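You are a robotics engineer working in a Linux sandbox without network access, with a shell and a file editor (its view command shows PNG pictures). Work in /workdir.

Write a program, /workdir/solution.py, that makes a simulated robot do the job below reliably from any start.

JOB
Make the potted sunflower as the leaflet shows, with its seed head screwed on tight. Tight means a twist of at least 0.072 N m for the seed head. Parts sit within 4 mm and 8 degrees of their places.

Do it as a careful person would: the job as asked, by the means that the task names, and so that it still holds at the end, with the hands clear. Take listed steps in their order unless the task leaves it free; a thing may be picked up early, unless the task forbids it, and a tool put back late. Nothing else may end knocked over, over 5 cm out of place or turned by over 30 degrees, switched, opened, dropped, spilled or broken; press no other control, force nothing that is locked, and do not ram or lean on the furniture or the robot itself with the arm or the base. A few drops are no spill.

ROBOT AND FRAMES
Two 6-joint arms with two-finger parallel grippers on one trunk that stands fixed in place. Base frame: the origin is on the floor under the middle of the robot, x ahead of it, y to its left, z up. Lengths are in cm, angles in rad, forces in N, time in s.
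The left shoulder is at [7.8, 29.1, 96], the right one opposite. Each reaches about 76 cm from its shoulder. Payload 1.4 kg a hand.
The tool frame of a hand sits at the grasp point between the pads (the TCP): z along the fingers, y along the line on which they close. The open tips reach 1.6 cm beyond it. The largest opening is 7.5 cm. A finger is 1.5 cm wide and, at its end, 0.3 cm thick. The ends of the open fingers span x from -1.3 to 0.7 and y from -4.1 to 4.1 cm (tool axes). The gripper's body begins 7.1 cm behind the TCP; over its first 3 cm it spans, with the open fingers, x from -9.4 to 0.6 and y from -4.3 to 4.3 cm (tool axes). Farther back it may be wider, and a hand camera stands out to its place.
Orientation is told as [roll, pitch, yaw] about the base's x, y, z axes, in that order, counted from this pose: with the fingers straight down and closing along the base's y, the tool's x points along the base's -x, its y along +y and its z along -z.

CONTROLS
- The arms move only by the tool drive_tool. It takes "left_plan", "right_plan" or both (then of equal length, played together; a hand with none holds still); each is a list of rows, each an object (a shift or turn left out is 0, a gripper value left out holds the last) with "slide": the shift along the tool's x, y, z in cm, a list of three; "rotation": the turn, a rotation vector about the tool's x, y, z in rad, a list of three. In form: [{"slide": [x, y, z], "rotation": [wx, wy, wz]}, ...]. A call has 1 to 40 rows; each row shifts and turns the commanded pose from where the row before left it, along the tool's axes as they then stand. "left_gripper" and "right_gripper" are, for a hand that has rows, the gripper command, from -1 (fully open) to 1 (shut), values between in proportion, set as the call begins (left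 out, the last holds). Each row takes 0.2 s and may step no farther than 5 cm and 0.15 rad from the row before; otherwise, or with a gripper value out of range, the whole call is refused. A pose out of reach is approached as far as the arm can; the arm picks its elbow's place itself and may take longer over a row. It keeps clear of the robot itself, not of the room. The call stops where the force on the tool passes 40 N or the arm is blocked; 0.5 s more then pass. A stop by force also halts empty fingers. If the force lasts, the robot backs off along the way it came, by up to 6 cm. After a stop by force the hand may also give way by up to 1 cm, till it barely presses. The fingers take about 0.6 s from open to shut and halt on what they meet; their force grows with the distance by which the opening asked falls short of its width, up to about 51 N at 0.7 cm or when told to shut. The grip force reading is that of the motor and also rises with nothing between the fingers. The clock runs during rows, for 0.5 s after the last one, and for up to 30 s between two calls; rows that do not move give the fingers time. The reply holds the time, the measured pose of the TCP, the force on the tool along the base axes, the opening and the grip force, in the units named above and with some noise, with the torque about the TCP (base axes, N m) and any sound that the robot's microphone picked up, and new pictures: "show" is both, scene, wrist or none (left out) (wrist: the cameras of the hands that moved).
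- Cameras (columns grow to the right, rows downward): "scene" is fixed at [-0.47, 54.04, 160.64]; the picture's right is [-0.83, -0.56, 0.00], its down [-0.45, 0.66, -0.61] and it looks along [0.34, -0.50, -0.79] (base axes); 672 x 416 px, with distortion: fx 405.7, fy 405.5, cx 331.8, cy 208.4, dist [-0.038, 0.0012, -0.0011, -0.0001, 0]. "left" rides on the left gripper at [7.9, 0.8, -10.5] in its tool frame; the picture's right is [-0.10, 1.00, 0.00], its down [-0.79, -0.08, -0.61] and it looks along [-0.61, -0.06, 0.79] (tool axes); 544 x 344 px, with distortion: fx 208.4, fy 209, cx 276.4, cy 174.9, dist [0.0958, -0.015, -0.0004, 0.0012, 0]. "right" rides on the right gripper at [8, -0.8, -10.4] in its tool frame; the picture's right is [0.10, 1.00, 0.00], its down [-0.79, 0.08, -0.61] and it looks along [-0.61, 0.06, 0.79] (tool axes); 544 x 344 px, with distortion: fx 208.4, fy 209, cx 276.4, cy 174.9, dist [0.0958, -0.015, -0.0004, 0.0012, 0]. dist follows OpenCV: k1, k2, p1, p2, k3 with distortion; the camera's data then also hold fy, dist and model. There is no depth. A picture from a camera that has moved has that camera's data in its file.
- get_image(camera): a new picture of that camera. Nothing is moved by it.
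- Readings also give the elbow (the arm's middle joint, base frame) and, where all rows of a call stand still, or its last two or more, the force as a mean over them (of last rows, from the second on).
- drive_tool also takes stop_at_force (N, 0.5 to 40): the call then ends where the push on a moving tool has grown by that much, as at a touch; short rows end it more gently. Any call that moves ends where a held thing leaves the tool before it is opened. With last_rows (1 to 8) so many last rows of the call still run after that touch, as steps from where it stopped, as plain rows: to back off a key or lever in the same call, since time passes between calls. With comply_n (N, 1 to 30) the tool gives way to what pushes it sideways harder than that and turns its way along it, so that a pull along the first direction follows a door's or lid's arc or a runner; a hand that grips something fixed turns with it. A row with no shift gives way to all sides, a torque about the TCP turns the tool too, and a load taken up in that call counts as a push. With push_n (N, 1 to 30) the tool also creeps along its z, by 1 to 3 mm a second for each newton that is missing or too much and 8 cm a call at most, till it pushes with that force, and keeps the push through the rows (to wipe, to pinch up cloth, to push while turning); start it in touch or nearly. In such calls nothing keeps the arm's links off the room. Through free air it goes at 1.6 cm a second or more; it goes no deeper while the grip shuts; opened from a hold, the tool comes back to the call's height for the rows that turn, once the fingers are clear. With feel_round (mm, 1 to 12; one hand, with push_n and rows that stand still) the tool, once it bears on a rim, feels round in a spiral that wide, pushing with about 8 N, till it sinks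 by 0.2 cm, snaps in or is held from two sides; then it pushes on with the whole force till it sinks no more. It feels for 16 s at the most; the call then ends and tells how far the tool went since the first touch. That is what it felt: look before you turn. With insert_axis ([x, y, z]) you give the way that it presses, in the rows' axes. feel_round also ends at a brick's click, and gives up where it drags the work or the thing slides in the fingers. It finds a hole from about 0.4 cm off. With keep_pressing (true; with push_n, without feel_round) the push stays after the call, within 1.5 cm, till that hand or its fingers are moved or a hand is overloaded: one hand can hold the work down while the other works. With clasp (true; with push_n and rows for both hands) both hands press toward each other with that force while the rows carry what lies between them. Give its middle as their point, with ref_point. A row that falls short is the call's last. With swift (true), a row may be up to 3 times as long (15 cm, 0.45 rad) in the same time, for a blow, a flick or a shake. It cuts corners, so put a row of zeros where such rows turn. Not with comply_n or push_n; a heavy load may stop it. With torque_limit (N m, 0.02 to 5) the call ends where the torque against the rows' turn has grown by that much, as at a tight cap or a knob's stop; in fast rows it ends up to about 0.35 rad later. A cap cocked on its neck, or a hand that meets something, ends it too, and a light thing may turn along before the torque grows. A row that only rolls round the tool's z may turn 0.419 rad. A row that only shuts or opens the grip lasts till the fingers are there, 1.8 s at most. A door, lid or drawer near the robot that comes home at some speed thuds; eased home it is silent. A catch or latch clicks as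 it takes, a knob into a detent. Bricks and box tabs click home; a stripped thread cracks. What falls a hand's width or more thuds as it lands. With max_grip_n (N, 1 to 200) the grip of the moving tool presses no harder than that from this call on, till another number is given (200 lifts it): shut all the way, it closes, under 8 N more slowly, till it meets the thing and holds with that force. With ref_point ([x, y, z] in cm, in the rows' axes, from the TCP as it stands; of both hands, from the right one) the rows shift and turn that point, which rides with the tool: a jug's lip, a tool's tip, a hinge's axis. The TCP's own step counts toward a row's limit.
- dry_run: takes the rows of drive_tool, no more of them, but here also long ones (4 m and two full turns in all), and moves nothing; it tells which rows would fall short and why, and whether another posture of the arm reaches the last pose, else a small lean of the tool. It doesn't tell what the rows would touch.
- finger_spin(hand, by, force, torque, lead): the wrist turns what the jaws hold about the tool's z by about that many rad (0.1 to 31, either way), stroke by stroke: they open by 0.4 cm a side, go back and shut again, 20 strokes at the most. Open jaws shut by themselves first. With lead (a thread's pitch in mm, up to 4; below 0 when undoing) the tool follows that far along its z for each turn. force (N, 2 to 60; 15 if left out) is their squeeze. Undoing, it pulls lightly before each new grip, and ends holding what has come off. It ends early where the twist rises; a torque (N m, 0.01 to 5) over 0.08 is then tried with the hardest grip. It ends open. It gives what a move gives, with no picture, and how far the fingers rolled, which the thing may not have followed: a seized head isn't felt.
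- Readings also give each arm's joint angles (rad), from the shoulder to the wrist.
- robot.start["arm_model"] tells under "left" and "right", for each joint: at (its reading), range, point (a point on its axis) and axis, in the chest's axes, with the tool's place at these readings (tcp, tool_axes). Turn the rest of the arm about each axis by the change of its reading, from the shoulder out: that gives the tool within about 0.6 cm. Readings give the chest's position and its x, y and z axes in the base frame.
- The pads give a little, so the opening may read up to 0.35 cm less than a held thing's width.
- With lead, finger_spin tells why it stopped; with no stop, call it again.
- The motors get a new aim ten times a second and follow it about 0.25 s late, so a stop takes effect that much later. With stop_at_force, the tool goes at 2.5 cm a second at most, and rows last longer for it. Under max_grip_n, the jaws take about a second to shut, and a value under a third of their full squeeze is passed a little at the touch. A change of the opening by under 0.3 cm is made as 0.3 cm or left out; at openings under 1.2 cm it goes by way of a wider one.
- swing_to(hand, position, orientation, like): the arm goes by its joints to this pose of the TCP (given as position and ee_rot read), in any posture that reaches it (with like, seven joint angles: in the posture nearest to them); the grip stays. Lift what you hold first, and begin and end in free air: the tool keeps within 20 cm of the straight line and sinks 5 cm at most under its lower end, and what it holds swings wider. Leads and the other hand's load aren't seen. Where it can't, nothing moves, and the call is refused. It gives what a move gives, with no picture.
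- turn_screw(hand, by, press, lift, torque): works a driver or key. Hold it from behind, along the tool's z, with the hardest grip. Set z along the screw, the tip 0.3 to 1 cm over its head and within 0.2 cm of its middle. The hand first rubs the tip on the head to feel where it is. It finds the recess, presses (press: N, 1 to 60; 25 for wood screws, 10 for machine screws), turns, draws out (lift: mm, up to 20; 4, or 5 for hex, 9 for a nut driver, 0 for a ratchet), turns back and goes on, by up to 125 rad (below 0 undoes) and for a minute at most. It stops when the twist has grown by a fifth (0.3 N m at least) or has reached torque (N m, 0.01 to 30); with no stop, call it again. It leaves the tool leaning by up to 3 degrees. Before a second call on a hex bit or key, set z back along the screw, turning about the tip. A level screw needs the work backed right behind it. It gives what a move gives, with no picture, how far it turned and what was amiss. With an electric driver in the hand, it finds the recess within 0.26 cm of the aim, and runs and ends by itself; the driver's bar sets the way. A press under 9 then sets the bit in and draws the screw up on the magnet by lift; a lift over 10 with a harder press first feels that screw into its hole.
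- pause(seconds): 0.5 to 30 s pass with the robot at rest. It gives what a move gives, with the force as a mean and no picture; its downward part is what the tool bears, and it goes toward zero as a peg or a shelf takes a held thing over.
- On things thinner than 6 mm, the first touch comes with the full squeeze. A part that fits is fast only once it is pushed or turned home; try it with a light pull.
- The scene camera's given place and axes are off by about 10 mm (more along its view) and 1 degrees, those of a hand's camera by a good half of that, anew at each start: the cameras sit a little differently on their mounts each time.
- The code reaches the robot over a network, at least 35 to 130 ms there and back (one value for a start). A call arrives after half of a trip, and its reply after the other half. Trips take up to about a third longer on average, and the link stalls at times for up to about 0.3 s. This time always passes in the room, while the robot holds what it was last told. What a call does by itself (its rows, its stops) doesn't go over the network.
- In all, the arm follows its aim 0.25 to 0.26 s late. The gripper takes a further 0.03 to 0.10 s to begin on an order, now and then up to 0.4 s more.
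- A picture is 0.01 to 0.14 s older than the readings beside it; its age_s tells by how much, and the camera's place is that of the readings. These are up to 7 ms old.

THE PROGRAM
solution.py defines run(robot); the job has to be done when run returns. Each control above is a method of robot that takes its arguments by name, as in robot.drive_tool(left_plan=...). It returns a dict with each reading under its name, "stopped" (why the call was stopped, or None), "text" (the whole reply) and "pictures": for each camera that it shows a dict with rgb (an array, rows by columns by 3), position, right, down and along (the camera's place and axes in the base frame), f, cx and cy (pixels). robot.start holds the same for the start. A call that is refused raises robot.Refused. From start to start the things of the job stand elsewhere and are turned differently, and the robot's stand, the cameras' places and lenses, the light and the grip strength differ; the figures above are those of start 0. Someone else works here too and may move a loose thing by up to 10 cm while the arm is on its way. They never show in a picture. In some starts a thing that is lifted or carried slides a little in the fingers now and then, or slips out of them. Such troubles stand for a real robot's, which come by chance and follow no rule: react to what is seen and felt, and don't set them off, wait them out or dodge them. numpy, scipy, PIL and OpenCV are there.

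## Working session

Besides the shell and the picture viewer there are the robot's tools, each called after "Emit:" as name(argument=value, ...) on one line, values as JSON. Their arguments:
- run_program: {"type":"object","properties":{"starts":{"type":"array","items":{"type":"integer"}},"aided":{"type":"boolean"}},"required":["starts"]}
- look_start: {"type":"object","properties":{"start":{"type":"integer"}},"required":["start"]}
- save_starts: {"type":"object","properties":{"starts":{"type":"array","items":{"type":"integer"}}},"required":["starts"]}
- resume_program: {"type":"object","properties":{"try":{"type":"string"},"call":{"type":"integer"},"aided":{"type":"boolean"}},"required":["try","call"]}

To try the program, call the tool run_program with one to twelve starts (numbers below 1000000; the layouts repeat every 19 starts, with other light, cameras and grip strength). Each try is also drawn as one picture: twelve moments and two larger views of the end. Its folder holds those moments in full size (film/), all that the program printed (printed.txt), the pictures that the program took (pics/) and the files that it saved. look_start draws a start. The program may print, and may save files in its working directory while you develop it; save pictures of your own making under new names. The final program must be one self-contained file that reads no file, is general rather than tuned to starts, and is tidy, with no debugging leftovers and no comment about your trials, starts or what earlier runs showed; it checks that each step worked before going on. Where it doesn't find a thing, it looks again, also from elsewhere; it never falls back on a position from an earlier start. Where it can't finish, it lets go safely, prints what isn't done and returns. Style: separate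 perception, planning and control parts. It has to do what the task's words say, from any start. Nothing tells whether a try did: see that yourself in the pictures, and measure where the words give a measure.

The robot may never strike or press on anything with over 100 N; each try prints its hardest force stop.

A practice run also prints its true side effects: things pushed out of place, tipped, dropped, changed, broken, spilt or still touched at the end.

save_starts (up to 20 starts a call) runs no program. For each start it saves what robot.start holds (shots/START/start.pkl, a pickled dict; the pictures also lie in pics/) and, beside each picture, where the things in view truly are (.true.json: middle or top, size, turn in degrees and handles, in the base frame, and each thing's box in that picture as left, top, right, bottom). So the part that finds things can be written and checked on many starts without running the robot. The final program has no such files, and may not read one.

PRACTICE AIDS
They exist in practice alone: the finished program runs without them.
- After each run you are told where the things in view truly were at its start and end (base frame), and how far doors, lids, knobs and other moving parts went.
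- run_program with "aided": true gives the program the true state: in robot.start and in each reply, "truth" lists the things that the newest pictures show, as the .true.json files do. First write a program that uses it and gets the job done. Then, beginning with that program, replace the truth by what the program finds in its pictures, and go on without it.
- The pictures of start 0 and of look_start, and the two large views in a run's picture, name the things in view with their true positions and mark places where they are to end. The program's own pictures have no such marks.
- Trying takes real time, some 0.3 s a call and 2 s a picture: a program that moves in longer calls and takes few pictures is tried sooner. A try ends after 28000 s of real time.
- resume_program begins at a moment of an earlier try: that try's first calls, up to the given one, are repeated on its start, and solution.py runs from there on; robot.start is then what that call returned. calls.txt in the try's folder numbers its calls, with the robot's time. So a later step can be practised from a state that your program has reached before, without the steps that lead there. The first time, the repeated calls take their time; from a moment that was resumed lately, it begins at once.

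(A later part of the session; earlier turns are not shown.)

```bash
cd /workdir/dev && cat p8_job.py
```

```text
# ==================================================================================== job

# places to look from: reach, azimuth, height, pitch, swivel
AT_WALL = ((32, 0.0, 104, 0.95, 0.45), (32, 0.0, 104, 0.95, -0.2))
SURVEY = ((24, 0.0, 100, 0.0, 0.0), (27, 0.65, 100, 0.15, 0.0), (34, 0.55, 100, 0.55, -0.55),
          (28, -0.25, 99, 0.4, 0.65))
ELSEWHERE = ((32, -0.5, 100, 0.35, 0.0), (42, 0.0, 100, 0.6, 0.0), (46, 0.3, 102, 0.8, 0.5),
             (22, 0.9, 98, -0.1, 0.3), (40, 1.0, 98, 0.3, 0.0))
PINCH_DEPTH = 2.8       # how far each fingertip is sent into the pot's side; the arms' give turns it into force
TURNING_SQUEEZE = 7.0   # N
TIGHT = 0.12            # N m; the twist to be felt, with a margin over the 0.072 asked for


class Job(Hands):
    """The steps of the leaflet, each with its checks."""

    def tour(self, places, opening, views):
        """Takes a picture with both hands from each of these places."""
        self.body.set_opening({arm: opening for arm in self.body.arms})
        for place in places:
            self.body.travel({arm: [arm.joints_for(station(arm, *place))] for arm in self.body.arms})
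            views += self.look_both().values()

    def survey(self):
        """Looks over the bench, calibrates both arms by it and finds all things."""
        body, scene, views = self.body, self.scene, []
        for arm in body.arms:
            if arm.pose[2, 3] < 98:
                body.slide(arm, hand_frame([*arm.pose[:2, 3], 100], 0.0, 0.35), 2.0)
        self.tour(AT_WALL, FULL_OPENING, views)
        self.tour(AT_WALL[-1:] + SURVEY, 0.0, views)
        if not all([calibrate_fingers(arm, [view for view in views if view.arm is arm]) for arm in body.arms]):
            raise Trouble("the fingers are not clearly seen")
        views = views[-2 * len(SURVEY):]
        calibrate_arms(body.arms, views)
        boards, pot = calibrate_arms(body.arms, views), search(POT, views, scene.may_hold)
        if boards is None or pot is None:
            raise Trouble("the boards and the pot are not clearly seen")
        scene.boards, scene.seen[POT] = list(boards), pot
        scene.keep_off_leaflet()
        for kind in SEATS:
            self.note(kind, search(kind, views, scene.may_hold))
        if STEM in scene.seen and stands(STEM, scene.seen[STEM].pose):
            scene.fixtures.append((scene.seen[STEM].pose, (1.1, 1.1), 0.0, 2.7))

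    def note(self, kind, sighting):
        """Takes in what a search found.  The stem stands square to its board; the pot takes its plant along."""
        scene = self.scene
        if sighting and kind is POT:
            shift = (sighting.point - scene.seen[POT].point) * [1, 1, 0]
            for part in (POT, *scene.built):
                scene.seen[part].pose = shifted(scene.seen[part].pose, shift)
        elif sighting:
            if stands(kind, sighting.pose):
                board = min(scene.boards, key=lambda pose: length(pose[:3, 3] - sighting.point))
                sighting.pose = upright(sighting.point, yaw_of(board))
            scene.seen[kind] = sighting
        return sighting

    def find(self, kind, views, places):
        """Looks for a loose thing over the whole bench, from more and more places; tells whether it was found."""
        while len(views) < 3 or not self.note(kind, search(kind, views, self.scene.may_hold)):
            if not places:
                return False
            place = places.pop(0)
            for arm in self.body.arms:
                q, room, _ = self.planner.rate(arm, station(arm, *place)[None])
                if room[0] > 2 and arm not in self.scene.held:
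                    self.go(arm, q[0])
                    views.append(self.body.look(arm))
        return True

    def clear_hands(self):
        """Takes both hands home.  A part that is on the plant is left there; any other stays in the hand."""
        scene = self.scene
        for arm in sorted(self.body.arms, key=lambda arm: self.planner.clearance(arm, arm.q[None])[0]):
            if arm.held_width is None:
                scene.held.pop(arm, None)
            cramped = self.planner.clearance(arm, arm.q[None])[0] < 1.5
            if arm in scene.held and not scene.on_plant(scene.held[arm][0], scene.carried(arm)):
                self.lift(arm, 2.0 * cramped)
            elif arm in scene.held or cramped:
                self.let_go(arm)
            self.rest(arm)

    def face_plant(self, kind):
        """Brings both cameras to see the plant where this part belongs."""
        point = self.scene.seen[POT].point + (STEM_SEAT + (8 if kind is STEM else (SEATS[kind] + STEM_LENGTH) / 2)) * UP
        for arm in self.body.arms:
            self.watch(self.body.other(arm), point, 0.25)

    def take_stock(self, kind):
        """After a mishap: finds the pot, the plant and this part anew."""
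        scene, arms = self.scene, self.body.arms
        self.clear_hands()
        views, places = [], list(SURVEY + ELSEWHERE)
        if not self.find(POT, views, places):
            raise Trouble("the pot is nowhere to be seen")
        before = None if kind in scene.built else scene.seen.pop(kind, None)
        known = kind in scene.built or scene.held or self.find(kind, views, [])
        self.rest(*arms)
        if scene.built or not known:
            self.face_plant(kind)
            close_views = self.sight()
            known = known or self.see_on_plant(kind, close_views)
            self.rest(*arms)
        if not (known or self.find(kind, views, places)):
            raise Trouble(f"the {kind.name} is nowhere to be seen")
        now = scene.seen.get(kind)
        if before and now and length(now.point - before.point) < 1 and angle_between(now.axis, before.axis) < 0.2:
            now.pose = frame(turn_onto(now.axis, before.axis) @ now.pose[:3, :3], now.point)
        self.rest(*arms)

    def measure_pot(self):
        """Measures the pot and the yaw of its square hole from close by."""
        views = []
        for arm in self.body.arms:
            if arm not in self.scene.held:
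                self.go(arm, self.planner.overlook(arm, self.scene.seen[POT].point + SOIL_HEIGHT * UP, 19))
                views.append(self.body.look(arm))
                self.rest(arm)
        pot = measure(POT, views, self.scene.seen[POT].pose, doubt(2, 0.3, 0.005, 0.005), (30, 20, 12, 8, 5, 3))
        if pot.support < SURE:
            raise Trouble("the pot is not where it should be")
        tries = [measure(POT_HOLE, views, upright(pot.point, yaw), doubt(0.3, 0.3, 0.005, 0.2), (4, 3, 2, 2))
                 for yaw in np.arange(4) * np.pi / 8]
        best = max(tries, key=lambda sighting: sighting.support)
        self.scene.seen[POT] = Sighting(upright([*best.point[:2], TABLE], yaw_of(best.pose)), best.covariance)

    def pull_pot(self, pull, pinches):
        """Draws the pot along between the fingertips of both hands."""
        body, scene = self.body, self.scene

        def poses(shift, out):
            return {arm: shifted(pinch, scene.seen[POT].point + shift + [0, arm.side * out, 0])
                    for arm, pinch in pinches.items()}

        def slide(starts, goals, free):
            body.drive({arm: arm.joints_for(between(starts[arm], goals[arm], 0.6)) for arm in goals}, free)

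        for arm, ready in poses(0, 2.2).items():
            self.go_to(arm, ready)
        self.sight()
        drawn = pull + 0.6 * unit(pull)
        slide({arm: arm.pose for arm in pinches}, poses(0, -PINCH_DEPTH), False)
        slide(poses(0, -PINCH_DEPTH), poses(drawn, -PINCH_DEPTH), False)
        print("pinch", [(arm.force, arm.pose[:3, 3]) for arm in pinches])  # dbg
        slide({arm: arm.pose for arm in pinches}, poses(drawn + UP, 3.0), True)
        self.note(POT, Sighting(shifted(scene.seen[POT].pose, pull), scene.seen[POT].covariance))
        print("pull to", scene.seen[POT].point)  # dbg
        self.rest(*body.arms)

    def fetch_pot(self, kind):
        """Brings the pot, if need be, to where both arms reach over the top of the stem."""
        scene, planner = self.scene, self.planner
        if not (scene.held or scene.built and planner.reach_to(scene.seen[POT].point) < 51):
            pull, pinches = planner.pull()
            if length(pull) > 1.5:
                self.pull_pot(pull, pinches)
                if scene.built:
                    self.take_stock(kind)
        if not scene.built:
            self.measure_pot()

    def take(self, kind):
        """Picks up a part so that it can be carried to its seat, after laying it elsewhere if that takes it."""
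        planner, scene = self.planner, self.scene
        way = planner.way_to_seat(kind, scene.seen[kind].pose)
        if not way:
            arm, grip, pose = planner.way_aside(kind)
            print("aside", kind.name, arm.name, pose[:3, 3], pose[:3, 2])  # dbg
            self.grasp(arm, kind, grip)
            self.lift(arm, 5)
            self.set_down(arm, pose @ inverse(scene.held[arm][1]))
            way = planner.way_to_seat(kind, scene.seen[kind].pose)
        if not way:
            raise Trouble(f"neither hand can take the {kind.name} to its seat")
        arm, grip = way
        print("take", kind.name, arm.name, round(np.arccos(-grip[2, 2]), 2))  # dbg
        self.grasp(arm, kind, grip)
        if not scene.on_plant(kind, scene.carried(arm)):
            self.lift(arm, 5)
        return arm

    def present(self, arm, kind):
        """Holds a part over the plant, and brings the other hand's camera to watch."""
        planner, scene = self.planner, self.scene
        grip, yaw, points = inverse(scene.held[arm][1]), yaw_of(scene.carried(arm)), planner.seat_track(kind)
        if not scene.on_plant(kind, scene.carried(arm)):
            yaw, merit = planner.carrying(arm, kind, grip)
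            if not np.isfinite(merit):
                self.set_down(arm, self.taken_at[arm])
                raise Trouble(f"the {kind.name} could not be carried to its seat as it was held")
            self.go_to(arm, upright(points[0], yaw) @ grip)
        track = [upright(point, yaw) @ grip for point in points]
        if kind is SEED_HEAD:
            track += [upright(points[1], yaw) @ grip for yaw in planner.sweep(arm, grip, points[1])[::3]]
        self.watch(arm, points[0] - (1 if kind is STEM else 2) * UP, 0.5 if kind is STEM else 0.1, track)

    def read_foot(self, arm):
        """Sees how the held stem's square foot is turned; tells whether that is other than was thought."""
        views, stem = list(self.sight(pot=POT_HOLE).values()), self.scene.carried(arm)
        tries = [measure(STEM_FOOT, views, stem @ upright(0.0, yaw), doubt(0.1, 0.15, 0.003, 0.1), (3, 2, 2))
                 for yaw in np.arange(6) * np.pi / 12]
        best = max(tries, key=lambda sighting: sighting.support)
        print("foot", [round(t.support, 2) for t in tries], [round(yaw_of(inverse(stem) @ t.pose), 2) for t in tries])  # dbg
        if best.support < tries[0].support + 0.12:
            return False
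        self.scene.held[arm] = STEM, inverse(arm.pose) @ stem @ upright(0.0, yaw_of(inverse(stem) @ best.pose))
        return True

    def plant_stem(self, arm):
        """Sets the stem's square foot into the pot's hole, and works it down to the bottom."""
        lead_in = entry_height(STEM) - 0.3
        if self.height_of(arm, STEM) > lead_in - 0.4:
            if self.read_foot(arm):
                self.rest(self.body.other(arm))
                self.present(arm, STEM)
            self.enter(arm, STEM, lead_in, 0.09)
        twists, before = [0.0, 0.09, -0.18, 0.27, -0.36, 0.47, -0.58, 0.29], np.inf
        while twists:
            height = self.height_of(arm, STEM)
            if height < 0.45:
                return
            twist = twists.pop(0) if height > before - 0.3 else 0.0
            self.place(arm, STEM, max(height - 1.3, -0.3), twist)
            self.sight()
            before = height
            print("stem", twist, apply(inverse(self.scene.mate(STEM)), self.scene.carried(arm)[:3, 3]), self.scene.carried(arm)[:2, 2], arm.force)  # dbg

    def thread_on(self, arm, kind):
        """Passes a part's bore over the stem's tip, and for the leaves over its shoulder, down toward the seat."""
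        steps = {STEM_LENGTH: 0.15, STEM_SHOULDER: 0.055} if kind is LEAVES else {STEM_LENGTH: 0.05}
        for step, within in steps.items():
            if step < STEM_LENGTH and self.height_of(arm, kind) > step + 1:
                self.place(arm, kind, step + 0.7)
            if self.height_of(arm, kind) > step - 0.25:
                self.enter(arm, kind, step, within)
        if kind is SEED_HEAD:
            self.start_thread(arm)
        else:
            self.place(arm, kind, SEATS[kind] + (1.6 if kind is LEAVES else 0.2))

    def start_thread(self, arm):
        """Turns the seed head onto its thread as far as the hand goes."""
        head, stem = self.scene.carried(arm), self.scene.seen[STEM]
        centre = np.r_[(stem.point + head[:3, 3])[:2] / 2, head[2, 3] - 0.1]
        grip = inverse(upright(head[:3, 3], yaw_of(head))) @ arm.pose
        yaws = self.planner.sweep(arm, grip, centre)
        start = yaws.mean() + wrap(yaw_of(head) - yaws.mean())
        self.swing(arm, grip, centre, start, min(yaws[-1], start))

    def seated(self, kind):
        """Whether a part was last seen down on its seat; for the seed head, on its thread."""
        room = {SEED_HEAD: THREAD_START - SEATS[SEED_HEAD] + 0.25, LEAVES: 0.7}.get(kind, 0.35)
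        seen = self.scene.seen[kind]
        if np.isfinite(self.scene.over_seat(kind, seen.pose)): print("check", kind.name, round(self.scene.over_seat(kind, seen.pose), 2), round(seen.tilt, 3))  # dbg
        return self.scene.over_seat(kind, seen.pose) < room and seen.tilt < 0.14

    def add(self, kind):
        """Puts one part in its place."""
        scene = self.scene
        if not (kind in scene.seen or scene.held):
            raise Trouble(f"the {kind.name} was not seen")
        if scene.held or not self.seated(kind):
            if scene.held or not scene.on_plant(kind, scene.seen[kind].pose):
                self.fetch_pot(kind)
            arm = next(iter(scene.held)) if scene.held else self.take(kind)
            self.present(arm, kind)
            self.plant_stem(arm) if kind is STEM else self.thread_on(arm, kind)
            yaw = yaw_of(inverse(scene.mate(kind)) @ scene.carried(arm))
            self.let_go(arm)
            if not (self.see_on_plant(kind, self.look_both(), yaw) and self.seated(kind)):
                raise Trouble(f"the {kind.name} is not seen on its seat")
            self.rest(arm, self.body.other(arm))
        scene.built.append(kind)

    def tighten(self, kind):
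        """Screws the seed head down, stroke by stroke, till the twist is felt."""
        body, scene, planner = self.body, self.scene, self.planner
        self.fetch_pot(kind)
        centre = scene.seen[kind].point
        grips = [shifted(grip_frame(kind, 0.0, pitch), -0.25 * UP) for pitch in (0.5, 0.6)]
        yaws, arm, grip = max(((planner.sweep(arm, grip, centre), arm, grip) for grip in grips for arm in body.arms),
                              key=lambda way: len(way[0]) - 0.01 * length(way[1].base - centre))
        if len(yaws) < 5:
            raise Trouble("neither hand has room to turn the seed head")
        body.set_opening({arm: 5.5})
        self.go_to(arm, upright(centre + 3 * UP, yaws.mean()) @ grip)
        self.watch(arm, centre, 0.1, [upright(centre, yaw) @ grip for yaw in yaws[::3]])
        self.sight()
        body.slide(arm, upright(scene.seen[kind].point + UP, yaws.mean()) @ grip, 0.5)
        self.swing(arm, grip, scene.seen[kind].point + 0.6 * UP, yaws.mean(), yaws[0], free=True)
        marks, free_twists = np.linspace(yaws[0], yaws[-1], 5), []
        for stroke in range(int(40 / (yaws[0] - yaws[-1]))):
            for attempt in range(4):
                self.sight()
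                centre = scene.seen[kind].point
                goal = upright(centre, yaws[0]) @ grip
                miss = goal[:3, 3] - arm.pose[:3, 3]
                if length(miss[:2]) < 0.4 and abs(miss[2]) < 0.25:
                    break
                body.slide(arm, goal, 0.5)
            body.set_opening({arm: 0.0}, TURNING_SQUEEZE)
            row = []  # dbg
            for start, end in zip(marks, marks[1:]):
                self.swing(arm, grip, centre - 0.15 * UP, start, end)
                friction = np.clip(np.median(free_twists), 0, 0.2) if len(free_twists) > 3 else 0.05
                row.append(arm.moment[2])  # dbg
                if arm.moment[2] - friction > 0.75 * TIGHT and body.feel_twist(arm, 5) - friction > TIGHT:
                    print("tight", stroke, np.array(row), friction, scene.over_seat(kind, scene.seen[kind].pose))  # dbg
                    self.let_go(arm)
                    self.sight()
                    self.rest(arm, body.other(arm))
                    return
                free_twists.append(arm.moment[2])
            print("stroke", stroke, attempt, miss, np.array(row), arm.opening, round(scene.over_seat(kind, scene.seen[kind].pose), 2))  # dbg
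            body.ease(arm)
            body.set_opening({arm: 5.5})
            self.swing(arm, grip, centre, yaws[-1], yaws[0], free=True)
        raise Trouble("the seed head did not come tight")

    def persist(self, step, kind):
        """Does a step with a part; after a mishap it takes stock and tries again."""
        for attempt in range(6):
            try:
                if attempt:
                    self.take_stock(kind)
                return step(kind)
            except Trouble as trouble:
                print(f"Trying again: {trouble}.")
        raise Trouble(f"it kept going wrong with the {kind.name}")

    def steps(self):
        return ([self.survey] + [lambda kind=kind: self.persist(self.add, kind) for kind in SEATS]
                + [lambda: self.persist(self.tighten, SEED_HEAD)])


def run(robot):
    for step in Job(robot).steps():
        step()
```

```bash
cd /workdir/dev && cat p7_hands.py
```

```text
# ========================================================================= guided moves

SQUEEZE = 25.0  # N


class Hands:
    """Moves of the hands that are planned round the things and steered by sight."""

    def __init__(self, robot):
        self.body, self.scene = Body(robot), Scene()
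        self.planner = Planner(self.body, self.scene)
        self.taken_at = {}  # arm: where its fingers took what they hold

    def go(self, arm, q, ignoring=()):
        if q is None:
            raise Trouble(f"the {arm.name} arm has no room where it is needed")
        if not self.body.travel({arm: self.planner.route(arm, q, ignoring)}):
            raise Trouble(f"the {arm.name} arm was stopped on its way")

    def go_to(self, arm, pose):
        q, room, _ = self.planner.rate(arm, pose[None])
        self.go(arm, q[0] if room[0] > -1 else None)

    def rest(self, *arms):
        for arm in arms:
            if np.abs(arm.q - self.planner.home[arm]).max() > 0.06:
                self.go(arm, self.planner.home[arm])
            if arm.opening > 0.2 and arm not in self.scene.held:
                self.body.set_opening({arm: 0.0})
            arm.drift = np.eye(4)

    def watch(self, holder, point, elevation, track=()):
        """Brings the other hand's camera to see point, clear of the holder and of its track of tool poses."""
        arm = self.body.other(holder)
        holder_q = np.array([holder.q, *(holder.solve(pose)[0] for pose in track)])
        self.go(arm, self.planner.watch(arm, point, elevation, holder_q))

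    def fit_plant(self, views, unrest=TOUCHED, pot=POT, newest=None, turned=0.0):
        """Fits the plant, what is held and perhaps a new part's guess (kind, pose in its mate) to the views.

        Gives the Sightings, the cameras' poses and the plant's support in the view where it is least.
        """
        things, riders = self.scene.plant(pot, unrest, turned)
        if newest:
            kind, pose = newest
            things[kind] = Sighting(self.scene.mate(kind) @ pose, doubt(0.1, 1.0, 0.05, 0.005 if kind is STEM else 0.2))
            riders.append((kind, pot if kind is STEM else STEM))
        plant = list(things)
        for arm, (kind, _) in self.scene.held.items():
            things[kind] = self.scene.in_fingers(arm, unrest.held)
            riders.append((kind, views[arm]))
        slack = np.square(unrest.camera) * doubt(1.0, 0.65, 0.022, 0.022)
        found, cameras = measure_together(things, {view: slack for view in views.values()}, unrest.reaches, riders)
        support = min(matched_share([found[kind].outlines[k] for kind in plant]) for k in range(len(views)))
        found[POT] = found.pop(pot)
        return found, cameras, support

    def adopt(self, found, cameras):
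        """Takes over a fit of the plant, and corrects the arms by it."""
        for view, camera in cameras.items():
            view.arm.drift = camera @ inverse(view.camera) @ view.arm.drift
        for arm, (kind, _) in self.scene.held.items():
            self.scene.held[arm] = kind, inverse(arm.pose) @ found.pop(kind).pose
        self.scene.seen.update(found)

    def look_both(self):
        return {arm: self.body.look(arm) for arm in self.body.arms}

    def sight(self, unrest=TOUCHED, pot=POT, views=None):
        """Measures the plant and what is held with both cameras; allows for more where that does not fit."""
        views = views or self.look_both()

        def fit(unrest, turned=0.0):
            found, cameras, support = self.fit_plant(views, unrest, pot, turned=turned)
            return min([support] + [found[kind].support for kind, _ in self.scene.held.values()]), found, cameras

        best = fit(unrest)
        if best[0] < SURE:
            turns = np.linspace(0, np.pi, 8, endpoint=False) if LEAVES in self.scene.built else [0.0]
            wider = max((fit(MOVED, turned) for turned in turns), key=lambda result: result[0])
            print("  wide", self.body.robot.n, round(best[0], 2), round(wider[0], 2))  # dbg
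            best = wider if wider[0] > best[0] + 0.08 else best
        if best[0] < LIKELY:
            raise Trouble("the plant, or what is held, is not where it should be")
        self.adopt(*best[1:])
        return views

    def see_on_plant(self, kind, views, yaw=0.0):
        """Looks for a part on the plant's axis, from its seat up; tells whether it is there."""
        turns = np.arange(0, 2 * np.pi / kind.repeats - 0.1, 0.52) if kind.repeats else [0.0]
        for turned, height in product(turns, np.arange(SEATS[kind], entry_height(kind), 1.2)):
            found, cameras, support = self.fit_plant(views, newest=(kind, upright(height * UP, yaw + turned)))
            if min(support, found[kind].support) > SURE:
                self.adopt(found, cameras)
                return True
        return False

    def observe(self, arm, kind, spread=0.7):
        """Measures a part anew with the camera of the hand that is at it."""
        scene, view, guess = self.scene, self.body.look(arm), self.scene.seen[kind].pose
        if scene.on_plant(kind, guess):
            found, cameras, _ = self.fit_plant({arm: view}, newest=(kind, inverse(scene.mate(kind)) @ guess))
        else:
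            loose = doubt(spread, 0.4, 0.01, 0.001) if stands(kind, guess) else doubt(spread, 0.6 * spread, 0.1, 0.1)
            found, cameras = {kind: measure(kind, [view], guess, loose, (16, 11, 7, 4, 3, 2))}, {}
        if found[kind].support < LIKELY:
            raise Trouble(f"the {kind.name} is not where it was")
        self.adopt(found, cameras)
        return found[kind].pose

    def hover(self, arm, point, entry, swing, gap, within, leeway):
        """Makes one move toward holding a carried point, turned by swing, a gap over entry.

        If no move is needed, it gives how far the point has to be dipped to get there.
        """
        body, rise, drift = self.body, point[2] - entry[2], self.body.dip_drift(arm, point)
        miss = (entry - point - drift * rise) * [1, 1, 0]
        print("line", self.body.robot.n, miss[:2], round(rise, 2), turn_vector(swing).round(3))  # dbg
        if length(miss) > 0.5 or length(turn_vector(swing)) > leeway or rise > gap + 1.5:
            target = entry + (UP - drift) * (gap + 0.55 + min(0.3 * length(miss), 0.6) * (rise < gap + 2))
            body.slide(arm, shifted(turned_about(arm.pose, point, swing), target - point), 0.5)
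        elif not 0.2 + 0.5 * length(miss) < rise < gap + 0.5:
            body.dip(arm, point, rise - gap)
        elif length(miss) > within:
            body.trim(arm, point, miss, 0.7 * within)
        else:
            return rise
        return None

    def reach_round(self, arm, kind, grip):
        """Steers the open fingers round a part by sight."""
        for attempt in range(12):
            pose = self.observe(arm, kind)
            goal = pose @ grip
            point, entry = apply(arm.pose, FINGERTIP), apply(goal, FINGERTIP)
            miss = turn(-UP * heading_of(goal[:3, 1])) @ (point - entry)
            room = np.array([0.5, 0.4, 0.6] if stands(kind, pose) else [0.45, 0.8 if kind is STEM else 0.25, 0.2])
            room[2] += 0.25 * (arm.force[2] > 3)
            if np.all(np.abs(miss) < room * (1 + 0.05 * attempt)):
                print("  pick", attempt, miss, arm.force)  # dbg
                return
            if stands(kind, pose):
                self.body.slide(arm, backed_off(kind, pose, grip, 1.7 * (length(miss) > 3)), 0.5)
            else:
                rise = self.hover(arm, point, entry, goal[:3, :3] @ arm.pose[:3, :3].T, 0.9, 0.15, 0.15)
                if rise:
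                    self.body.dip(arm, point, rise)
        raise Trouble(f"the fingers could not be brought round the {kind.name}")

    def grasp(self, arm, kind, grip):
        """Takes hold of a part."""
        body, scene = self.body, self.scene
        body.set_opening({arm: 3.4 if kind is STEM else 2 * kind.radius + 1.5})
        self.go_to(arm, backed_off(kind, scene.seen[kind].pose, grip, 4.5))
        self.reach_round(arm, kind, grip)
        body.set_opening({arm: 0.0}, SQUEEZE)
        if not (0.6 < arm.opening < 1.8 if kind is STEM else -0.6 < arm.opening - 2 * kind.radius < 0.3):
            raise Trouble(f"the fingers did not close on the {kind.name}")
        scene.held[arm] = kind, inverse(arm.pose) @ self.observe(arm, kind, 0.3)
        print("  corner", turn(-UP * yaw_of(grip)) @ apply(inverse(scene.held[arm][1]), FINGER_CORNER), arm.opening)  # dbg
        arm.held_width, self.taken_at[arm] = arm.opening, arm.pose
        del scene.seen[kind]

    def let_go(self, arm):
        """Opens the fingers and draws them back along themselves, as far as the arm's reach allows."""
        body, scene = self.body, self.scene
        body.ease(arm)
        if arm in scene.held:
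            scene.seen[scene.held[arm][0]] = scene.in_fingers(arm, 0.3)
            del scene.held[arm]
        body.set_opening({arm: min(arm.opening + 1.8, FULL_OPENING)})
        body.drive({arm: arm.solve(between(arm.pose, arm.pose @ frame(origin=[0, 0, -4.5]), 0.6))[0]})

    def lift(self, arm, height):
        self.body.drive({arm: arm.solve(between(arm.pose, shifted(arm.pose, height * UP), 0.5))[0]})

    def set_down(self, arm, pose):
        """Lowers the hand to this pose and lets go of what it holds."""
        self.go_to(arm, shifted(pose, 5 * UP))
        self.body.slide(arm, pose, 0.4, free=False)
        self.let_go(arm)
        self.rest(arm)

    def place(self, arm, kind, height, twist=0.0):
        """Slides the held part, upright, to this height on its mate's axis."""
        part, mate = self.scene.carried(arm), self.scene.mate(kind)
        swing = turn(UP * twist) @ turn_onto(part[:3, 2], mate[:3, 2])
        goal = shifted(turned_about(arm.pose, part[:3, 3], swing), apply(mate, height * UP) - part[:3, 3])
        self.body.slide(arm, goal, 0.3, free=False)

    def height_of(self, arm, kind):
        """How high the held part is in its mate's frame."""
        return apply(inverse(self.scene.mate(kind)), self.scene.carried(arm)[:3, 3])[2]

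    def sunk_in(self, arm, kind, height):
        """Whether the held part has got into, or over, the opening at this height of its mate."""
        point = apply(inverse(self.scene.mate(kind)), self.scene.carried(arm)[:3, 3])
        return length(point[:2]) < 0.5 and point[2] < height - 0.25

    def line_up(self, arm, kind, height, within, offset, twist):
        """Brings the held part over this height on its mate's axis; gives how far over it is, or None if it is in."""
        for attempt in range(16):
            self.sight(STILL if attempt else TOUCHED, POT_HOLE if kind is STEM else POT)
            part, mate = self.scene.carried(arm), self.scene.mate(kind)
            if self.sunk_in(arm, kind, height):
                return None
            spin = wrap(yaw_of(mate) + twist - yaw_of(part), np.pi / 2) if kind is STEM else 0.0
            rise = self.hover(arm, part[:3, 3], apply(mate, height * UP) + offset,
                              turn(UP * spin) @ turn_onto(part[:3, 2], mate[:3, 2]),
                              0.65, within * (1 + 0.06 * attempt), (0.07 if kind is SEED_HEAD else 0.04) + 0.004 * attempt)
            if rise:
                return rise
        raise Trouble(f"the {kind.name} could not be lined up")

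    def enter(self, arm, kind, height, within):
        """Sets the held part into, or over, the opening at this height of its mate, till it has sunk in."""
        for attempt, twist in enumerate((0.0, 0.1, -0.1, 0.23, -0.23, 0.38, -0.38, 0.54, -0.54, 0.7, -0.7)):
            offset = 0.06 * (attempt > 1) * (kind is not STEM) * level(2.4 * attempt) * np.sqrt(attempt)
            rise = self.line_up(arm, kind, height, within, offset, twist)
            if rise:
                self.body.dip(arm, self.scene.carried(arm)[:3, 3], rise + (0.75 if kind is SEED_HEAD else 0.9))
                self.sight()
            if 0.12 < height - self.height_of(arm, kind) < (0.3 if kind is SEED_HEAD else 0.5):
                self.body.dip(arm, self.scene.carried(arm)[:3, 3], 0.5)
                self.sight()
            print("dip", height, apply(inverse(self.scene.mate(kind)), self.scene.carried(arm)[:3, 3]), arm.force)  # dbg
            if self.sunk_in(arm, kind, height):
                return
            self.body.dip(arm, self.scene.carried(arm)[:3, 3], min(self.height_of(arm, kind) - height, 0) - 0.6)
        raise Trouble(f"the {kind.name} would not go in")

    def swing(self, arm, grip, centre, start, end, free=False):
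        """Turns a hand with this grip about the vertical through centre, from one yaw to another."""
        yaws = np.linspace(start, end, int(abs(end - start) / 0.1) + 2)[1:]
        path = arm.joints_for(np.array([upright(centre, yaw) @ grip for yaw in yaws]))
        if not self.body.drive({arm: path}, free):
            raise Trouble(f"the {arm.name} hand was stopped in its turn")
```

```bash
cd /workdir/dev && cat p6_plan.py
```

```text
# =============================================================================== planning

FINGERTIP = np.array([0.0, 0.0, 1.6])
FINGER_CORNER = np.array([0.6, 0.0, 1.6])  # the lowest point of a finger that is lifted forward
STEM_SEAT = 5.6                            # height of the planted stem's foot over the table
# the parts in the leaflet's order, with the heights of their seats on the stem
SEATS = {STEM: 0.0, LEAVES: STEM_FLANGE, CALYX: STEM_SHOULDER, LARGE_RING: STEM_SHOULDER + 1.2,
         SMALL_RING: STEM_SHOULDER + 2.7, SEED_HEAD: STEM_SHOULDER + 4.2}
THREAD_START = 19.1                        # where the seed head comes to rest before it is turned
PITCHES = {STEM: (0.9, 0.8, 1.0), SEED_HEAD: (0.5, 0.6, 0.4)}  # of a hand that takes a part to its seat
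USUAL_PITCHES, ANY_PITCHES = (0.5, 0.6, 0.7, 0.4), (0.1, 0.3, 0.5, 0.65, 0.8)
PINCHES = ((1.0, 0.95), (1.0, 0.85), (1.0, 1.05), (0.85, 0.95), (0.85, 1.1), (0.7, 1.1))  # slant, pitch
PLATFORM = (upright([2.0, 0.0, 79.0]), (15.5, 46.0), 0.0, 7.5)


@dataclass
class Unrest:
    """How far things may have moved since they were last seen, and how far off their edges are sought."""
    pot: float
    lean: float
    held: float
    camera: float
    reaches: tuple


STILL = Unrest(0.08, 0.008, 0.1, 0.2, (7, 4, 3, 2, 2))
TOUCHED = Unrest(0.08, 0.03, 0.25, 0.5, (16, 11, 7, 4, 3, 2, 2))
MOVED = Unrest(1.0, 0.03, 0.5, 0.5, (30, 22, 16, 11, 7, 4, 3, 2, 2))


def entry_height(kind):
    """The height, in its mate's frame, at which a part first meets its mate."""
    return SOIL_HEIGHT - STEM_SEAT if kind is STEM else STEM_LENGTH


def stands(kind, pose):
    """Whether this is the stem on its foot, which is met from the side; all else is met from above."""
    return kind is STEM and pose[2, 2] > 0.8


def hand_spheres(opening):
    """Spheres (x, y, z, radius) that fill the hand, in the tool frame."""
    finger = np.array([[0.0, 0.1, 0.8, 0.6], [-0.8, 0.2, -0.6, 1.3], [-0.4, 0.6, -2.6, 1.2],
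                       [-2.8, 0.3, -2.8, 1.4], [-0.7, 1.2, -4.8, 1.6], [-3.8, 0.6, -4.8, 1.6],
                       [-7.4, 1.0, -6.6, 1.8]]) + [0, opening / 2, 0, 0]
    palm = [[x, y, -8.8, 2.2] for x in (-1.3, -4.4, -7.5) for y in (-2.8, 0, 2.8)]
    rest = [[-4.4, 0, -12.5, 3.6], [-4.4, 0, -17, 4.8], [4, 0, -11.5, 1.8], [8, 0, -11.2, 2.1]]
    return np.vstack([finger, finger * [1, -1, 1, 1], palm, rest])


def sample_points(kind):
    """Some points over a part's surface and along its axis."""
    corners = np.vstack(kind.pieces)
    axis = np.outer(np.linspace(0, STEM_LENGTH if kind is STEM else kind.height, 14), UP)
    return np.vstack([corners[::len(corners) // 29], axis])


def blocks_of(kind, pose):
    """Upright rounded blocks (pose, half sizes, corner radius, height) that hold a thing."""
    if kind is POT:
        return [(pose, (0, 0), 5.0, 6.7), (shifted(pose, 6.7 * UP), (0, 0), 5.72, POT_HEIGHT - 6.7)]
    if kind is STEM:
        return [(pose, (0, 0), 0.8, STEM_SHOULDER), (pose, (0, 0), 0.3, STEM_LENGTH)]
    x, y, z = np.abs(np.vstack(kind.pieces)).max(0)
    return [(pose, (x - y, 0), y, z)] if kind is LEAVES else [(pose, (0, 0), x, z)]


def gaps(spheres, blocks):
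    """The least distance from each set of spheres, of shape (..., count, 4), to any block."""
    least = np.inf
    for pose, halves, radius, height in blocks:
        local = apply(inverse(pose), spheres[..., :3])
        side = length(np.maximum(np.abs(local[..., :2]) - halves, 0)) - radius - 1e-3
        end = np.abs(local[..., 2] - height / 2) - height / 2
        distance = np.hypot(np.maximum(side, 0), np.maximum(end, 0)) + np.minimum(np.maximum(side, end), 0)
        least = np.minimum(least, np.min(distance - spheres[..., 3], -1))
    return least


def grip_frame(kind, heading, pitch):
    """The pose, in a part's own frame, of a hand that grips it from this heading."""
    tool = hand_frame(0.0, heading, pitch)
    behind = {STEM: -0.15, SEED_HEAD: 0.25}.get(kind, 0.12)
    return shifted(tool, kind.grip * UP - behind * level(heading) - apply(tool, FINGER_CORNER))


def fallen_grips(pose, any_way):
    """Poses, in a fallen stem's frame, of a hand that grips its thick part: leaning toward the tip, or any way."""
    down = heading_of(-pose[2, :3])
    leans = [(1.1, 0), (1.2, 0), (1.3, 0)]
    leans += any_way * ([(pitch, 0) for pitch in (1.55, 1.85, 2.1)] + [(pitch, np.pi) for pitch in (1.0, 1.3, 1.6, 1.85)])
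    tools = [(hand_frame(0.0, down + aside, pitch, roll), down + aside)
             for (pitch, roll), aside in product(leans, (0.0, -0.25, 0.25))]
    return [shifted(tool, 6 * UP + 0.3 * level(heading) - apply(tool, FINGERTIP)) for tool, heading in tools]


def backed_off(kind, pose, grip, distance):
    """The hand's pose on its way in to a grip."""
    way = level(yaw_of(pose @ grip)) if stands(kind, pose) else UP
    return shifted(pose @ grip, distance * way)


def pinch_frame(side, height, slant, pitch):
    """The pose, from the pot's foot, of shut fingers whose tips touch it behind its middle, too low to tip it."""
    tool = hand_frame(0.0, -side * slant, pitch, -side * 1.0)
    return shifted(tool, 5.0 * level(side * (1.7 - 0.7 * slant)) + height * UP - apply(tool, FINGERTIP))


def station(arm, reach, azimuth, height, pitch, swivel):
    """The tool pose for a place given from the arm's base; azimuth and swivel count toward the middle."""
    point = arm.base + reach * level(-arm.side * azimuth)
    return hand_frame([*point[:2], height], -arm.side * (azimuth + swivel), pitch)


class Scene:
    """What is known of the things: where they were last seen, and which a hand holds."""

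    def __init__(self):
        self.boards = []
        self.fixtures = [PLATFORM, (upright([50.0, 0.0, TABLE - 5]), (80.0, 90.0), 0.0, 5.0)]
        self.seen = {}   # kind: Sighting
        self.held = {}   # arm: (kind, its pose in the tool frame)
        self.built = []  # the parts that are in their places

    def plant(self, pot, unrest, turned):
        """Guesses for the pot, turned by some angle, and for the parts in it; and who rides on whom."""
        foot, spin = np.r_[self.seen[POT].point[:2], TABLE], turn(UP * turned)
        spread = doubt(unrest.pot, 0.02, 0.002, 0.25 * unrest.pot)
        things, riders = {pot: Sighting(upright(foot, yaw_of(self.seen[POT].pose) + turned), spread)}, []
        for kind in self.built:
            if kind is STEM:
                pose = frame(spin @ self.seen[STEM].pose[:3, :3], foot + STEM_SEAT * UP)
                things[STEM] = Sighting(pose, doubt(0.08, 0.03, unrest.lean, 0.005))
            else:
                on_stem, spread = inverse(self.seen[STEM].pose) @ self.seen[kind].pose, doubt(0.02, 0.04, 0.01, 0.03)
                if unrest is not STILL:
                    on_stem = upright((on_stem[2, 3] if kind is SEED_HEAD else SEATS[kind]) * UP, yaw_of(on_stem))
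                    spread = doubt(0.04, 0.1, 0.025, 0.15)
                things[kind] = Sighting(things[STEM].pose @ on_stem, spread)
            riders.append((kind, pot if kind is STEM else STEM))
        return things, riders

    def in_fingers(self, arm, slack):
        """A guess for what a hand holds: it may slide and turn between the pads, but its axis stays midway."""
        kind, pose = self.held[arm]
        nip = apply(pose, apply(inverse(pose), FINGERTIP / 2)[2] * UP)
        pose = arm.pose @ shifted(pose, [0, -0.035 * arm.side - nip[1], 0])
        across, axis = np.outer(arm.pose[:3, 1], arm.pose[:3, 1]), np.outer(pose[:3, 2], pose[:3, 2])
        spread = block_diag(slack ** 2 * (np.eye(3) - across) + 0.03 ** 2 * across,
                            (0.3 * slack) ** 2 * (np.eye(3) - 0.999 * (kind is STEM) * axis))
        carry = lever(pose[:3, 3] - apply(arm.pose, nip))
        return Sighting(pose, carry @ spread @ carry.T)

    def mate(self, kind):
        """The frame in which a part's seat is given: the stem's, or for the stem that of its seat in the pot."""
        if kind is STEM:
            return upright(self.seen[POT].point + STEM_SEAT * UP, yaw_of(self.seen[POT].pose))
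        return self.seen[STEM].pose

    def over_seat(self, kind, pose):
        """How far a part at this pose is above its seat; infinite if it is not on the plant's axis."""
        point = apply(inverse(self.mate(kind)), pose[:3, 3])
        return point[2] - SEATS[kind] if length(point[:2]) < 0.6 else np.inf

    def on_plant(self, kind, pose):
        return self.over_seat(kind, pose) < entry_height(kind) - SEATS[kind] - 0.15

    def carried(self, arm):
        return arm.pose @ self.held[arm][1]

    def keep_off_leaflet(self):
        """The leaflet leans back from just behind the pot; that room is never entered."""
        pot = self.seen[POT].point
        self.fixtures += [(upright(pot + [19 + 0.33 * height, 0, height]), (10.0, 19.0), 0.0, 4.0)
                          for height in range(0, 24, 4)]

    def may_hold(self, point):
        """Whether a thing of the job may be at this point of the table."""
        return point[0] < 68 and gaps(np.r_[point[:2], TABLE + 3.9, 0.0][None], self.fixtures) > 0

    def board_blocks(self):
        return [(pose, (13.5, 9.5), 0.0, BOARD_THICKNESS) for pose in self.boards]

    def board_corners(self):
        return np.array([apply(pose, box((-13.5, 13.5), (-9.5, 9.5), (0,))) for pose in self.boards])

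    def thing_blocks(self, ignoring=()):
        return [block for kind, thing in self.seen.items() if kind not in ignoring
                for block in blocks_of(kind, thing.pose)]

    def blocks(self, ignoring=()):
        return self.fixtures + self.board_blocks() + self.thing_blocks(ignoring)


class Planner:
    """Chooses poses and routes that are in reach and clear of the things and of the other arm."""

    def __init__(self, body, scene):
        self.body, self.scene = body, scene
        self.home = {arm: arm.joints_for(station(arm, 21, -0.15, 102, 0.3, 0.0)) for arm in body.arms}

    def spheres(self, arm, q, opening=None, loaded=True):
        """Spheres that fill the arm, the hand and what it holds, at these joint angles."""
        local = hand_spheres(arm.opening if opening is None else opening)
        if loaded and arm in self.scene.held:
            kind, pose = self.scene.held[arm]
            points = apply(pose, sample_points(kind))
            local = np.vstack([local, np.c_[points, np.full(len(points), 0.4)]])
        pivots = arm.pivots_at(q)
        links = [pivots[..., joint, :] + share * (pivots[..., joint - 1, :] - pivots[..., joint, :])
                 for joint, share in ((4, 0), (3, 0), (3, 0.25), (3, 0.5), (3, 0.75), (2, 0), (2, 0.3))]
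        centres = np.concatenate([apply(arm.pose_at(q), local[:, :3]), np.stack(links, -2)], -2)
        radii = np.broadcast_to(np.r_[local[:, 3], [5.5] * len(links)], centres.shape[:-1])
        return np.concatenate([centres, radii[..., None]], -1)

    def clearance(self, arm, q, ignoring=(), opening=None, other_q=None, loaded=True):
        """The arm's least distance from the things and the other arm, for each row of q."""
        own = self.spheres(arm, q, opening, loaded)
        other = self.body.other(arm)
        theirs = self.spheres(other, other.q if other_q is None else other_q).reshape(-1, 4)
        apart = (cdist(own[..., :3].reshape(-1, 3), theirs[:, :3]) - theirs[:, 3]).min(1)
        apart = apart.reshape(own.shape[:-1]) - own[..., 3]
        return np.minimum(gaps(own, self.scene.blocks(ignoring)), apart.min(-1) - 1.0)

    def rate(self, arm, poses, ignoring=(), **options):
        """Joint angles for poses, their clearance (below 0 if out of reach) and the joints' spare travel."""
        seed = np.zeros(poses.shape[:-2] + (6,)) + [0, 0.5, 1.4, 1.0, 1.57, 0]
        seed[..., 0] = arm.heading_to(poses[..., :3, 3])
        q, arrived = arm.solve(poses, seed)
        room = np.full(arrived.shape, -9.0)
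        if arrived.any():
            room[arrived] = self.clearance(arm, q[arrived], ignoring, **options)
        spare = (np.minimum(q - arm.chain.low, arm.chain.high - q) - JOINT_MARGIN) * [1, 1, 0.3, 1, 1, 1]
        return q, room, spare.min(-1)

    def route(self, arm, goal, ignoring=()):
        """Waypoints of joint angles to goal: straight there, or by way of poses higher up and farther back."""
        ends = np.array([arm.q, goal])
        tight = np.minimum(self.clearance(arm, ends, ignoring), 2.5)
        tips = arm.pose_at(ends)[:, :3, 3]

        def legs(starts, stops):
            """For each leg: its length, plus a price for coming near things."""
            q = np.linspace(starts, stops, 16, axis=1)
            points = arm.pose_at(q)[..., :3, 3]
            wanted = np.minimum(2.5, np.min(tight + 0.2 * length(points[..., None, :] - tips), -1))
            short = np.max(wanted - self.clearance(arm, q, ignoring), -1).clip(0)
            return length(np.diff(points, axis=1)).sum(-1) + 8 * length(stops - starts) + 40 * short, short

        price, short = legs(ends[:1], ends[1:])
        if short[0] < 0.25:
            return [goal]
        options = [(price[0], short[0], [goal])]
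        vias = []
        for q, pose in zip(ends, arm.pose_at(ends)):
            back = -level(arm.heading_to(pose[:3, 3]))
            shifts = [rise * UP + retreat * back for rise, retreat in
                      ((5, 0), (12, 0), (2, 7), (8, 8), (18, 6), (8, 16), (22, 16), (0, 13))]
            vias.append(arm.solve(np.array([shifted(pose, shift) for shift in shifts]), q)[0])
        first, last = np.vstack([ends[:1], vias[0]]), np.vstack([ends[1:], vias[1]])
        out, home = legs(ends[[0] * len(first)], first), legs(last, ends[[1] * len(last)])
        for i, via in enumerate(first):
            if out[1][i] < 1.5:
                across = legs(np.tile(via, (len(last), 1)), last)
                options += [(out[0][i] + across[0][j] + home[0][j], max(out[1][i], across[1][j], home[1][j]),
                             [via, last[j], goal]) for j in range(len(last))]
        _, short, waypoints = min(options, key=lambda option: option[0])
        if short > 1.8:
            raise Trouble(f"there is no clear way for the {arm.name} arm")
        return waypoints

    def camera_poses(self, arm, point, azimuths, distances, elevations, sides, rises):
        """Tool poses whose camera has point that far to the side of, and above, the middle of its view."""
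        poses = []
        for azimuth, distance, elevation, side, rise in product(azimuths, distances, elevations, sides, rises):
            pose = hand_frame(0.0, azimuth + side, 0.914 - elevation - rise)
            camera = point + distance * (np.sin(elevation) * UP - np.cos(elevation) * level(azimuth))
            poses.append(shifted(pose, camera - apply(pose, inverse(arm.grip)[:3, 3])))
        return np.array(poses)

    def best(self, arm, poses, merits, ignoring=(), least_room=1.0, **options):
        """The joint angles of the pose with the most merit and room, or None."""
        q, room, spare = self.rate(arm, poses, ignoring, **options)
        score = np.where(room > least_room, merits + 0.3 * np.minimum(room, 3) + 2 * np.minimum(spare, 0.15), -np.inf)
        return q[np.argmax(score)] if np.isfinite(score.max()) else None

    def overlook(self, arm, point, distance):
        """Joint angles that look down on point from about this distance, with shut fingers out of the way."""
        azimuths = arm.heading_to(point) + np.linspace(-0.9, 0.9, 7)
        poses = self.camera_poses(arm, point, azimuths, distance * np.array([1, 1.2, 1.5]), (0.6, 0.8, 1.0),
                                  (0,), (-0.35,))
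        sight = apply(poses, inverse(arm.grip)[None, :3, 3])[:, 0] - point
        return self.best(arm, poses, 2 * unit(sight)[:, 2] - 3 * length(sight) / distance, least_room=2.0)

    def watch(self, arm, point, elevation, holder_q):
        """Joint angles from which this arm sees point from the side of the other one, clear of its holder_q."""
        across = unit((self.body.other(arm).camera_at(holder_q[0])[:3, 3] - point) * [1, 1, 0])
        azimuths = arm.heading_to(point) + np.linspace(-0.6, 0.9, 7) * -arm.side
        poses = self.camera_poses(arm, point, azimuths, (16, 18, 21, 25, 30), elevation + np.array([-0.15, 0, 0.15]),
                                  (-0.45, 0.45), (-0.15,))
        sight = apply(poses, inverse(arm.grip)[None, :3, 3])[:, 0] - point
        apart = angle_between(sight * [1, 1, 0], across)
        merits = 4 * np.sin(apart) - 0.2 * length(sight) - 2 * np.abs(np.arcsin(unit(sight)[:, 2]) - elevation)
        return self.best(arm, poses, merits, least_room=2.0, other_q=holder_q, opening=0.0)

    def reach_to(self, points):
        """How far points are from the farther arm."""
        return np.max([length((points - arm.base)[..., :2]) for arm in self.body.arms], 0)

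    def work_spot(self):
        """A free place between the boards, not close to the parts, where both arms reach over the top of the stem."""
        scene, pot = self.scene, self.scene.seen[POT].point
        front = np.sort(scene.board_corners()[..., 0])[:, :2].mean()
        spots = np.vstack([pot, *([x, y, TABLE] for x in np.arange(max(front + 3.5, 34), pot[0] - 2)
                                  for y in pot[1] + np.arange(-12, 13) if abs(y - pot[1]) < pot[0] - x)])
        track = np.linspace(np.tile(pot, (len(spots), 1)), spots, 8, axis=1) + 0.8 * UP
        room = gaps(np.concatenate([track, np.full(track.shape[:2] + (1,), 4.6)], -1)[:, 1:],
                    scene.board_blocks() + scene.thing_blocks([POT, *scene.built]))
        crowding = sum(np.maximum(17 - length(spots - thing.point), 0) for kind, thing in scene.seen.items()
                       if kind not in (POT, *scene.built))
        cost = (np.maximum(self.reach_to(spots), 46) + 0.15 * length(spots - pot) + 0.4 * crowding
                + 1.5 * np.maximum(3 - room, 0))
        cost[1:] += np.where(room[1:] < 0.7, np.inf, 2.0)
        return spots[np.argmin(cost)]

    def pull(self):
        """The shift that brings the pot toward its work spot, and each hand's pinch on it."""
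        pot = self.scene.seen[POT].point
        whole = (self.work_spot() - pot) * [1, 1, 0]
        for share in (1.0, 0.75, 0.5):
            pinches = {}
            for arm, height, (slant, pitch) in product(self.body.arms, (2.8, 3.7), PINCHES):
                pinch = pinch_frame(arm.side, height, slant, pitch)
                track = np.array([shifted(pinch, pot + part * share * whole + [0, arm.side * out, 0])
                                  for part, out in product(np.linspace(0, 1, 5), (0, 2.2))])
                if (arm not in pinches and self.rate(arm, track[:2], [POT], opening=0.0)[1].min() > 0.8
                        and self.rate(arm, track, [POT, *self.scene.built], opening=0.0)[1].min() > 0.8):
                    pinches[arm] = pinch
            if len(pinches) == 2:
                return share * whole, pinches
        return np.zeros(3), {}

    def rate_tracks(self, arm, tracks, ignoring, **options):
        """The merit of each track of tool poses: roomy, far from the joints' ends and straight ahead."""
        _, room, spare = self.rate(arm, tracks, ignoring, **options)
        room, spare, first = room.min(-1), spare.min(-1), tracks[..., 0, :, :]
        askew = wrap(heading_of(first[..., :3, 1]) - np.pi / 2 - arm.heading_to(first[..., :3, 3]))
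        stretch = np.maximum(length(first[..., :2, 3] - arm.base[:2]) - 47, 0)
        merits = np.minimum(room, 1.5) + 4 * np.minimum(spare, 0.2) - askew ** 2 - 0.02 * stretch ** 2
        return np.where(room > 0.1, merits, -np.inf)

    def seat_track(self, kind):
        """The points over the plant between which a part is carried by hand."""
        heights = [entry_height(kind) + 2, SEATS[kind] + 1.6 * (kind is LEAVES)]
        return apply(self.scene.mate(kind), np.outer(heights, UP))

    def carrying(self, arm, kind, grip):
        """The yaw at which a part held with this grip is best carried to its seat, and its merit."""
        yaws = yaw_of(self.scene.mate(kind)) + np.arange(0, 6.28, np.pi / 2 if kind is STEM else 0.15)
        yaws = yaws[np.cos(yaws + heading_of(grip[:3, 2]) - arm.heading_to(self.scene.seen[POT].point)) > 0]
        tracks = np.array([[upright(point, yaw) @ grip for point in self.seat_track(kind)] for yaw in yaws])
        merits = self.rate_tracks(arm, tracks, [kind, *self.scene.built], loaded=False, opening=3.0)
        return yaws[np.argmax(merits)], merits.max()

    def sweep(self, arm, grip, centre):
        """The yaws, clockwise, through which a hand with this grip can turn a part that stands at centre."""
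        yaws = arm.heading_to(centre) - yaw_of(grip) - np.pi + np.arange(0.9, -0.91, -0.1)
        poses = np.array([upright(centre + UP, yaw) @ grip for yaw in yaws])
        _, room, spare = self.rate(arm, poses, SEATS, loaded=False, opening=6.0,
                                   other_q=self.home[self.body.other(arm)])
        return yaws[(room > 0.5) & (spare > 0.03)]

    def grips(self, kind, pose, any_way=False):
        """All ways (merit, arm, grip) to take a part that is at this pose, the best first."""
        ignoring = [kind] + self.scene.built * self.scene.on_plant(kind, pose)
        pitches, ways = ANY_PITCHES if any_way else PITCHES.get(kind, USUAL_PITCHES), []
        for arm in self.body.arms:
            if kind is STEM and not stands(kind, pose):
                grips = fallen_grips(pose, any_way)
                flaws = [3 * abs((pose @ grip)[2, 1]) for grip in grips]
            else:
                headings = arm.heading_to(pose[:3, 3]) - yaw_of(pose) + np.linspace(-1.6, 1.6, 17)
                grips = [grip_frame(kind, heading, pitch) for heading in headings for pitch in pitches]
                flaws = [1.5 * abs(pitch - 0.5) for _ in headings for pitch in pitches]
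            tracks = np.array([[pose @ grip, backed_off(kind, pose, grip, 4.5), shifted(pose @ grip, 4 * UP)]
                               for grip in grips])
            merits = self.rate_tracks(arm, tracks, ignoring, opening=2 * kind.radius + 1.4) - flaws
            ways += [(merit, arm, grip) for merit, grip in zip(merits, grips) if np.isfinite(merit)]
        return sorted(ways, key=lambda way: -way[0])

    def way_to_seat(self, kind, pose):
        """The best arm and grip to take a part from this pose to its seat, or None."""
        best, carrying = (-np.inf, None), {}
        for merit, arm, grip in self.grips(kind, pose):
            key = (arm, round(grip[2, 2], 3), round(yaw_of(grip), 3) if kind is STEM else 0)
            if key not in carrying:
                carrying[key] = self.carrying(arm, kind, grip)[1]
            if merit + carrying[key] > best[0]:
                best = merit + carrying[key], (arm, grip)
        return best[1]

    def free_poses(self, arm, kind):
        """Poses on or between the boards in which a part would lie flat, free and handy for an arm; the best first."""
        scene, pose = self.scene, self.scene.seen[kind].pose
        flat = frame(turn_onto(pose[:3, 2], unit(pose[:3, 2] * [1, 1, 0]) if kind is STEM else UP) @ pose[:3, :3])
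        flat = shifted(flat, 0.8 * UP - 6 * flat[:3, 2]) if kind is STEM else flat
        yaws = np.linspace(-1, 1, 7) - heading_of(flat[:3, 2]) if kind is STEM else np.arange(7) * 0.9
        poses = np.array([upright(np.r_[arm.base[:2], TABLE] + reach * level(azimuth), azimuth + yaw) @ flat
                          for reach, azimuth, yaw in product((25, 29, 33, 37), np.linspace(-1, 1, 17), yaws)])
        points = apply(poses, sample_points(kind))
        spheres = np.concatenate([points, np.zeros(points.shape[:2] + (1,))], -1)
        on_board = gaps((spheres * [1, 1, 0, 0] + [0, 0, TABLE, 0])[:, :, None], scene.board_blocks()) < 0
        poses[:, 2, 3] += BOARD_THICKNESS * on_board.any(1)
        room = gaps(spheres, [PLATFORM, *scene.fixtures[2:]] + scene.thing_blocks([kind]))
        corners = scene.board_corners().reshape(-1, 3)
        inside = np.all((points[..., :2] < corners.max(0)[:2]) & (points[..., 1:2] > corners[:, 1].min()), (1, 2))
        merits = np.minimum(room, 3) + 0.1 * np.minimum(room, 12) - 1.5 * (on_board.any(1) != on_board.all(1))
        return [poses[k] for k in np.argsort(-merits) if inside[k] and room[k] > 0.8]

    def way_aside(self, kind):
        """An arm, a grip and a pose on the bench, to move a part to where it can be taken to its seat."""
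        ways = self.grips(kind, self.scene.seen[kind].pose, any_way=True)
        for arm in dict.fromkeys(arm for _, arm, _ in ways):
            grips, poses = [grip for _, taker, grip in ways if taker is arm][:5], self.free_poses(arm, kind)[:150]
            if poses:
                tools = np.array(poses)[:, None] @ np.array(grips)
                fits = self.rate(arm, tools, [kind], opening=2 * kind.radius + 2)[1] > 0.1
                for index in np.flatnonzero(fits.any(1))[:12]:
                    if self.way_to_seat(kind, poses[index]):
                        return arm, grips[np.argmax(fits[index])], poses[index]
        raise Trouble(f"neither hand can take the {kind.name} where it lies")
```

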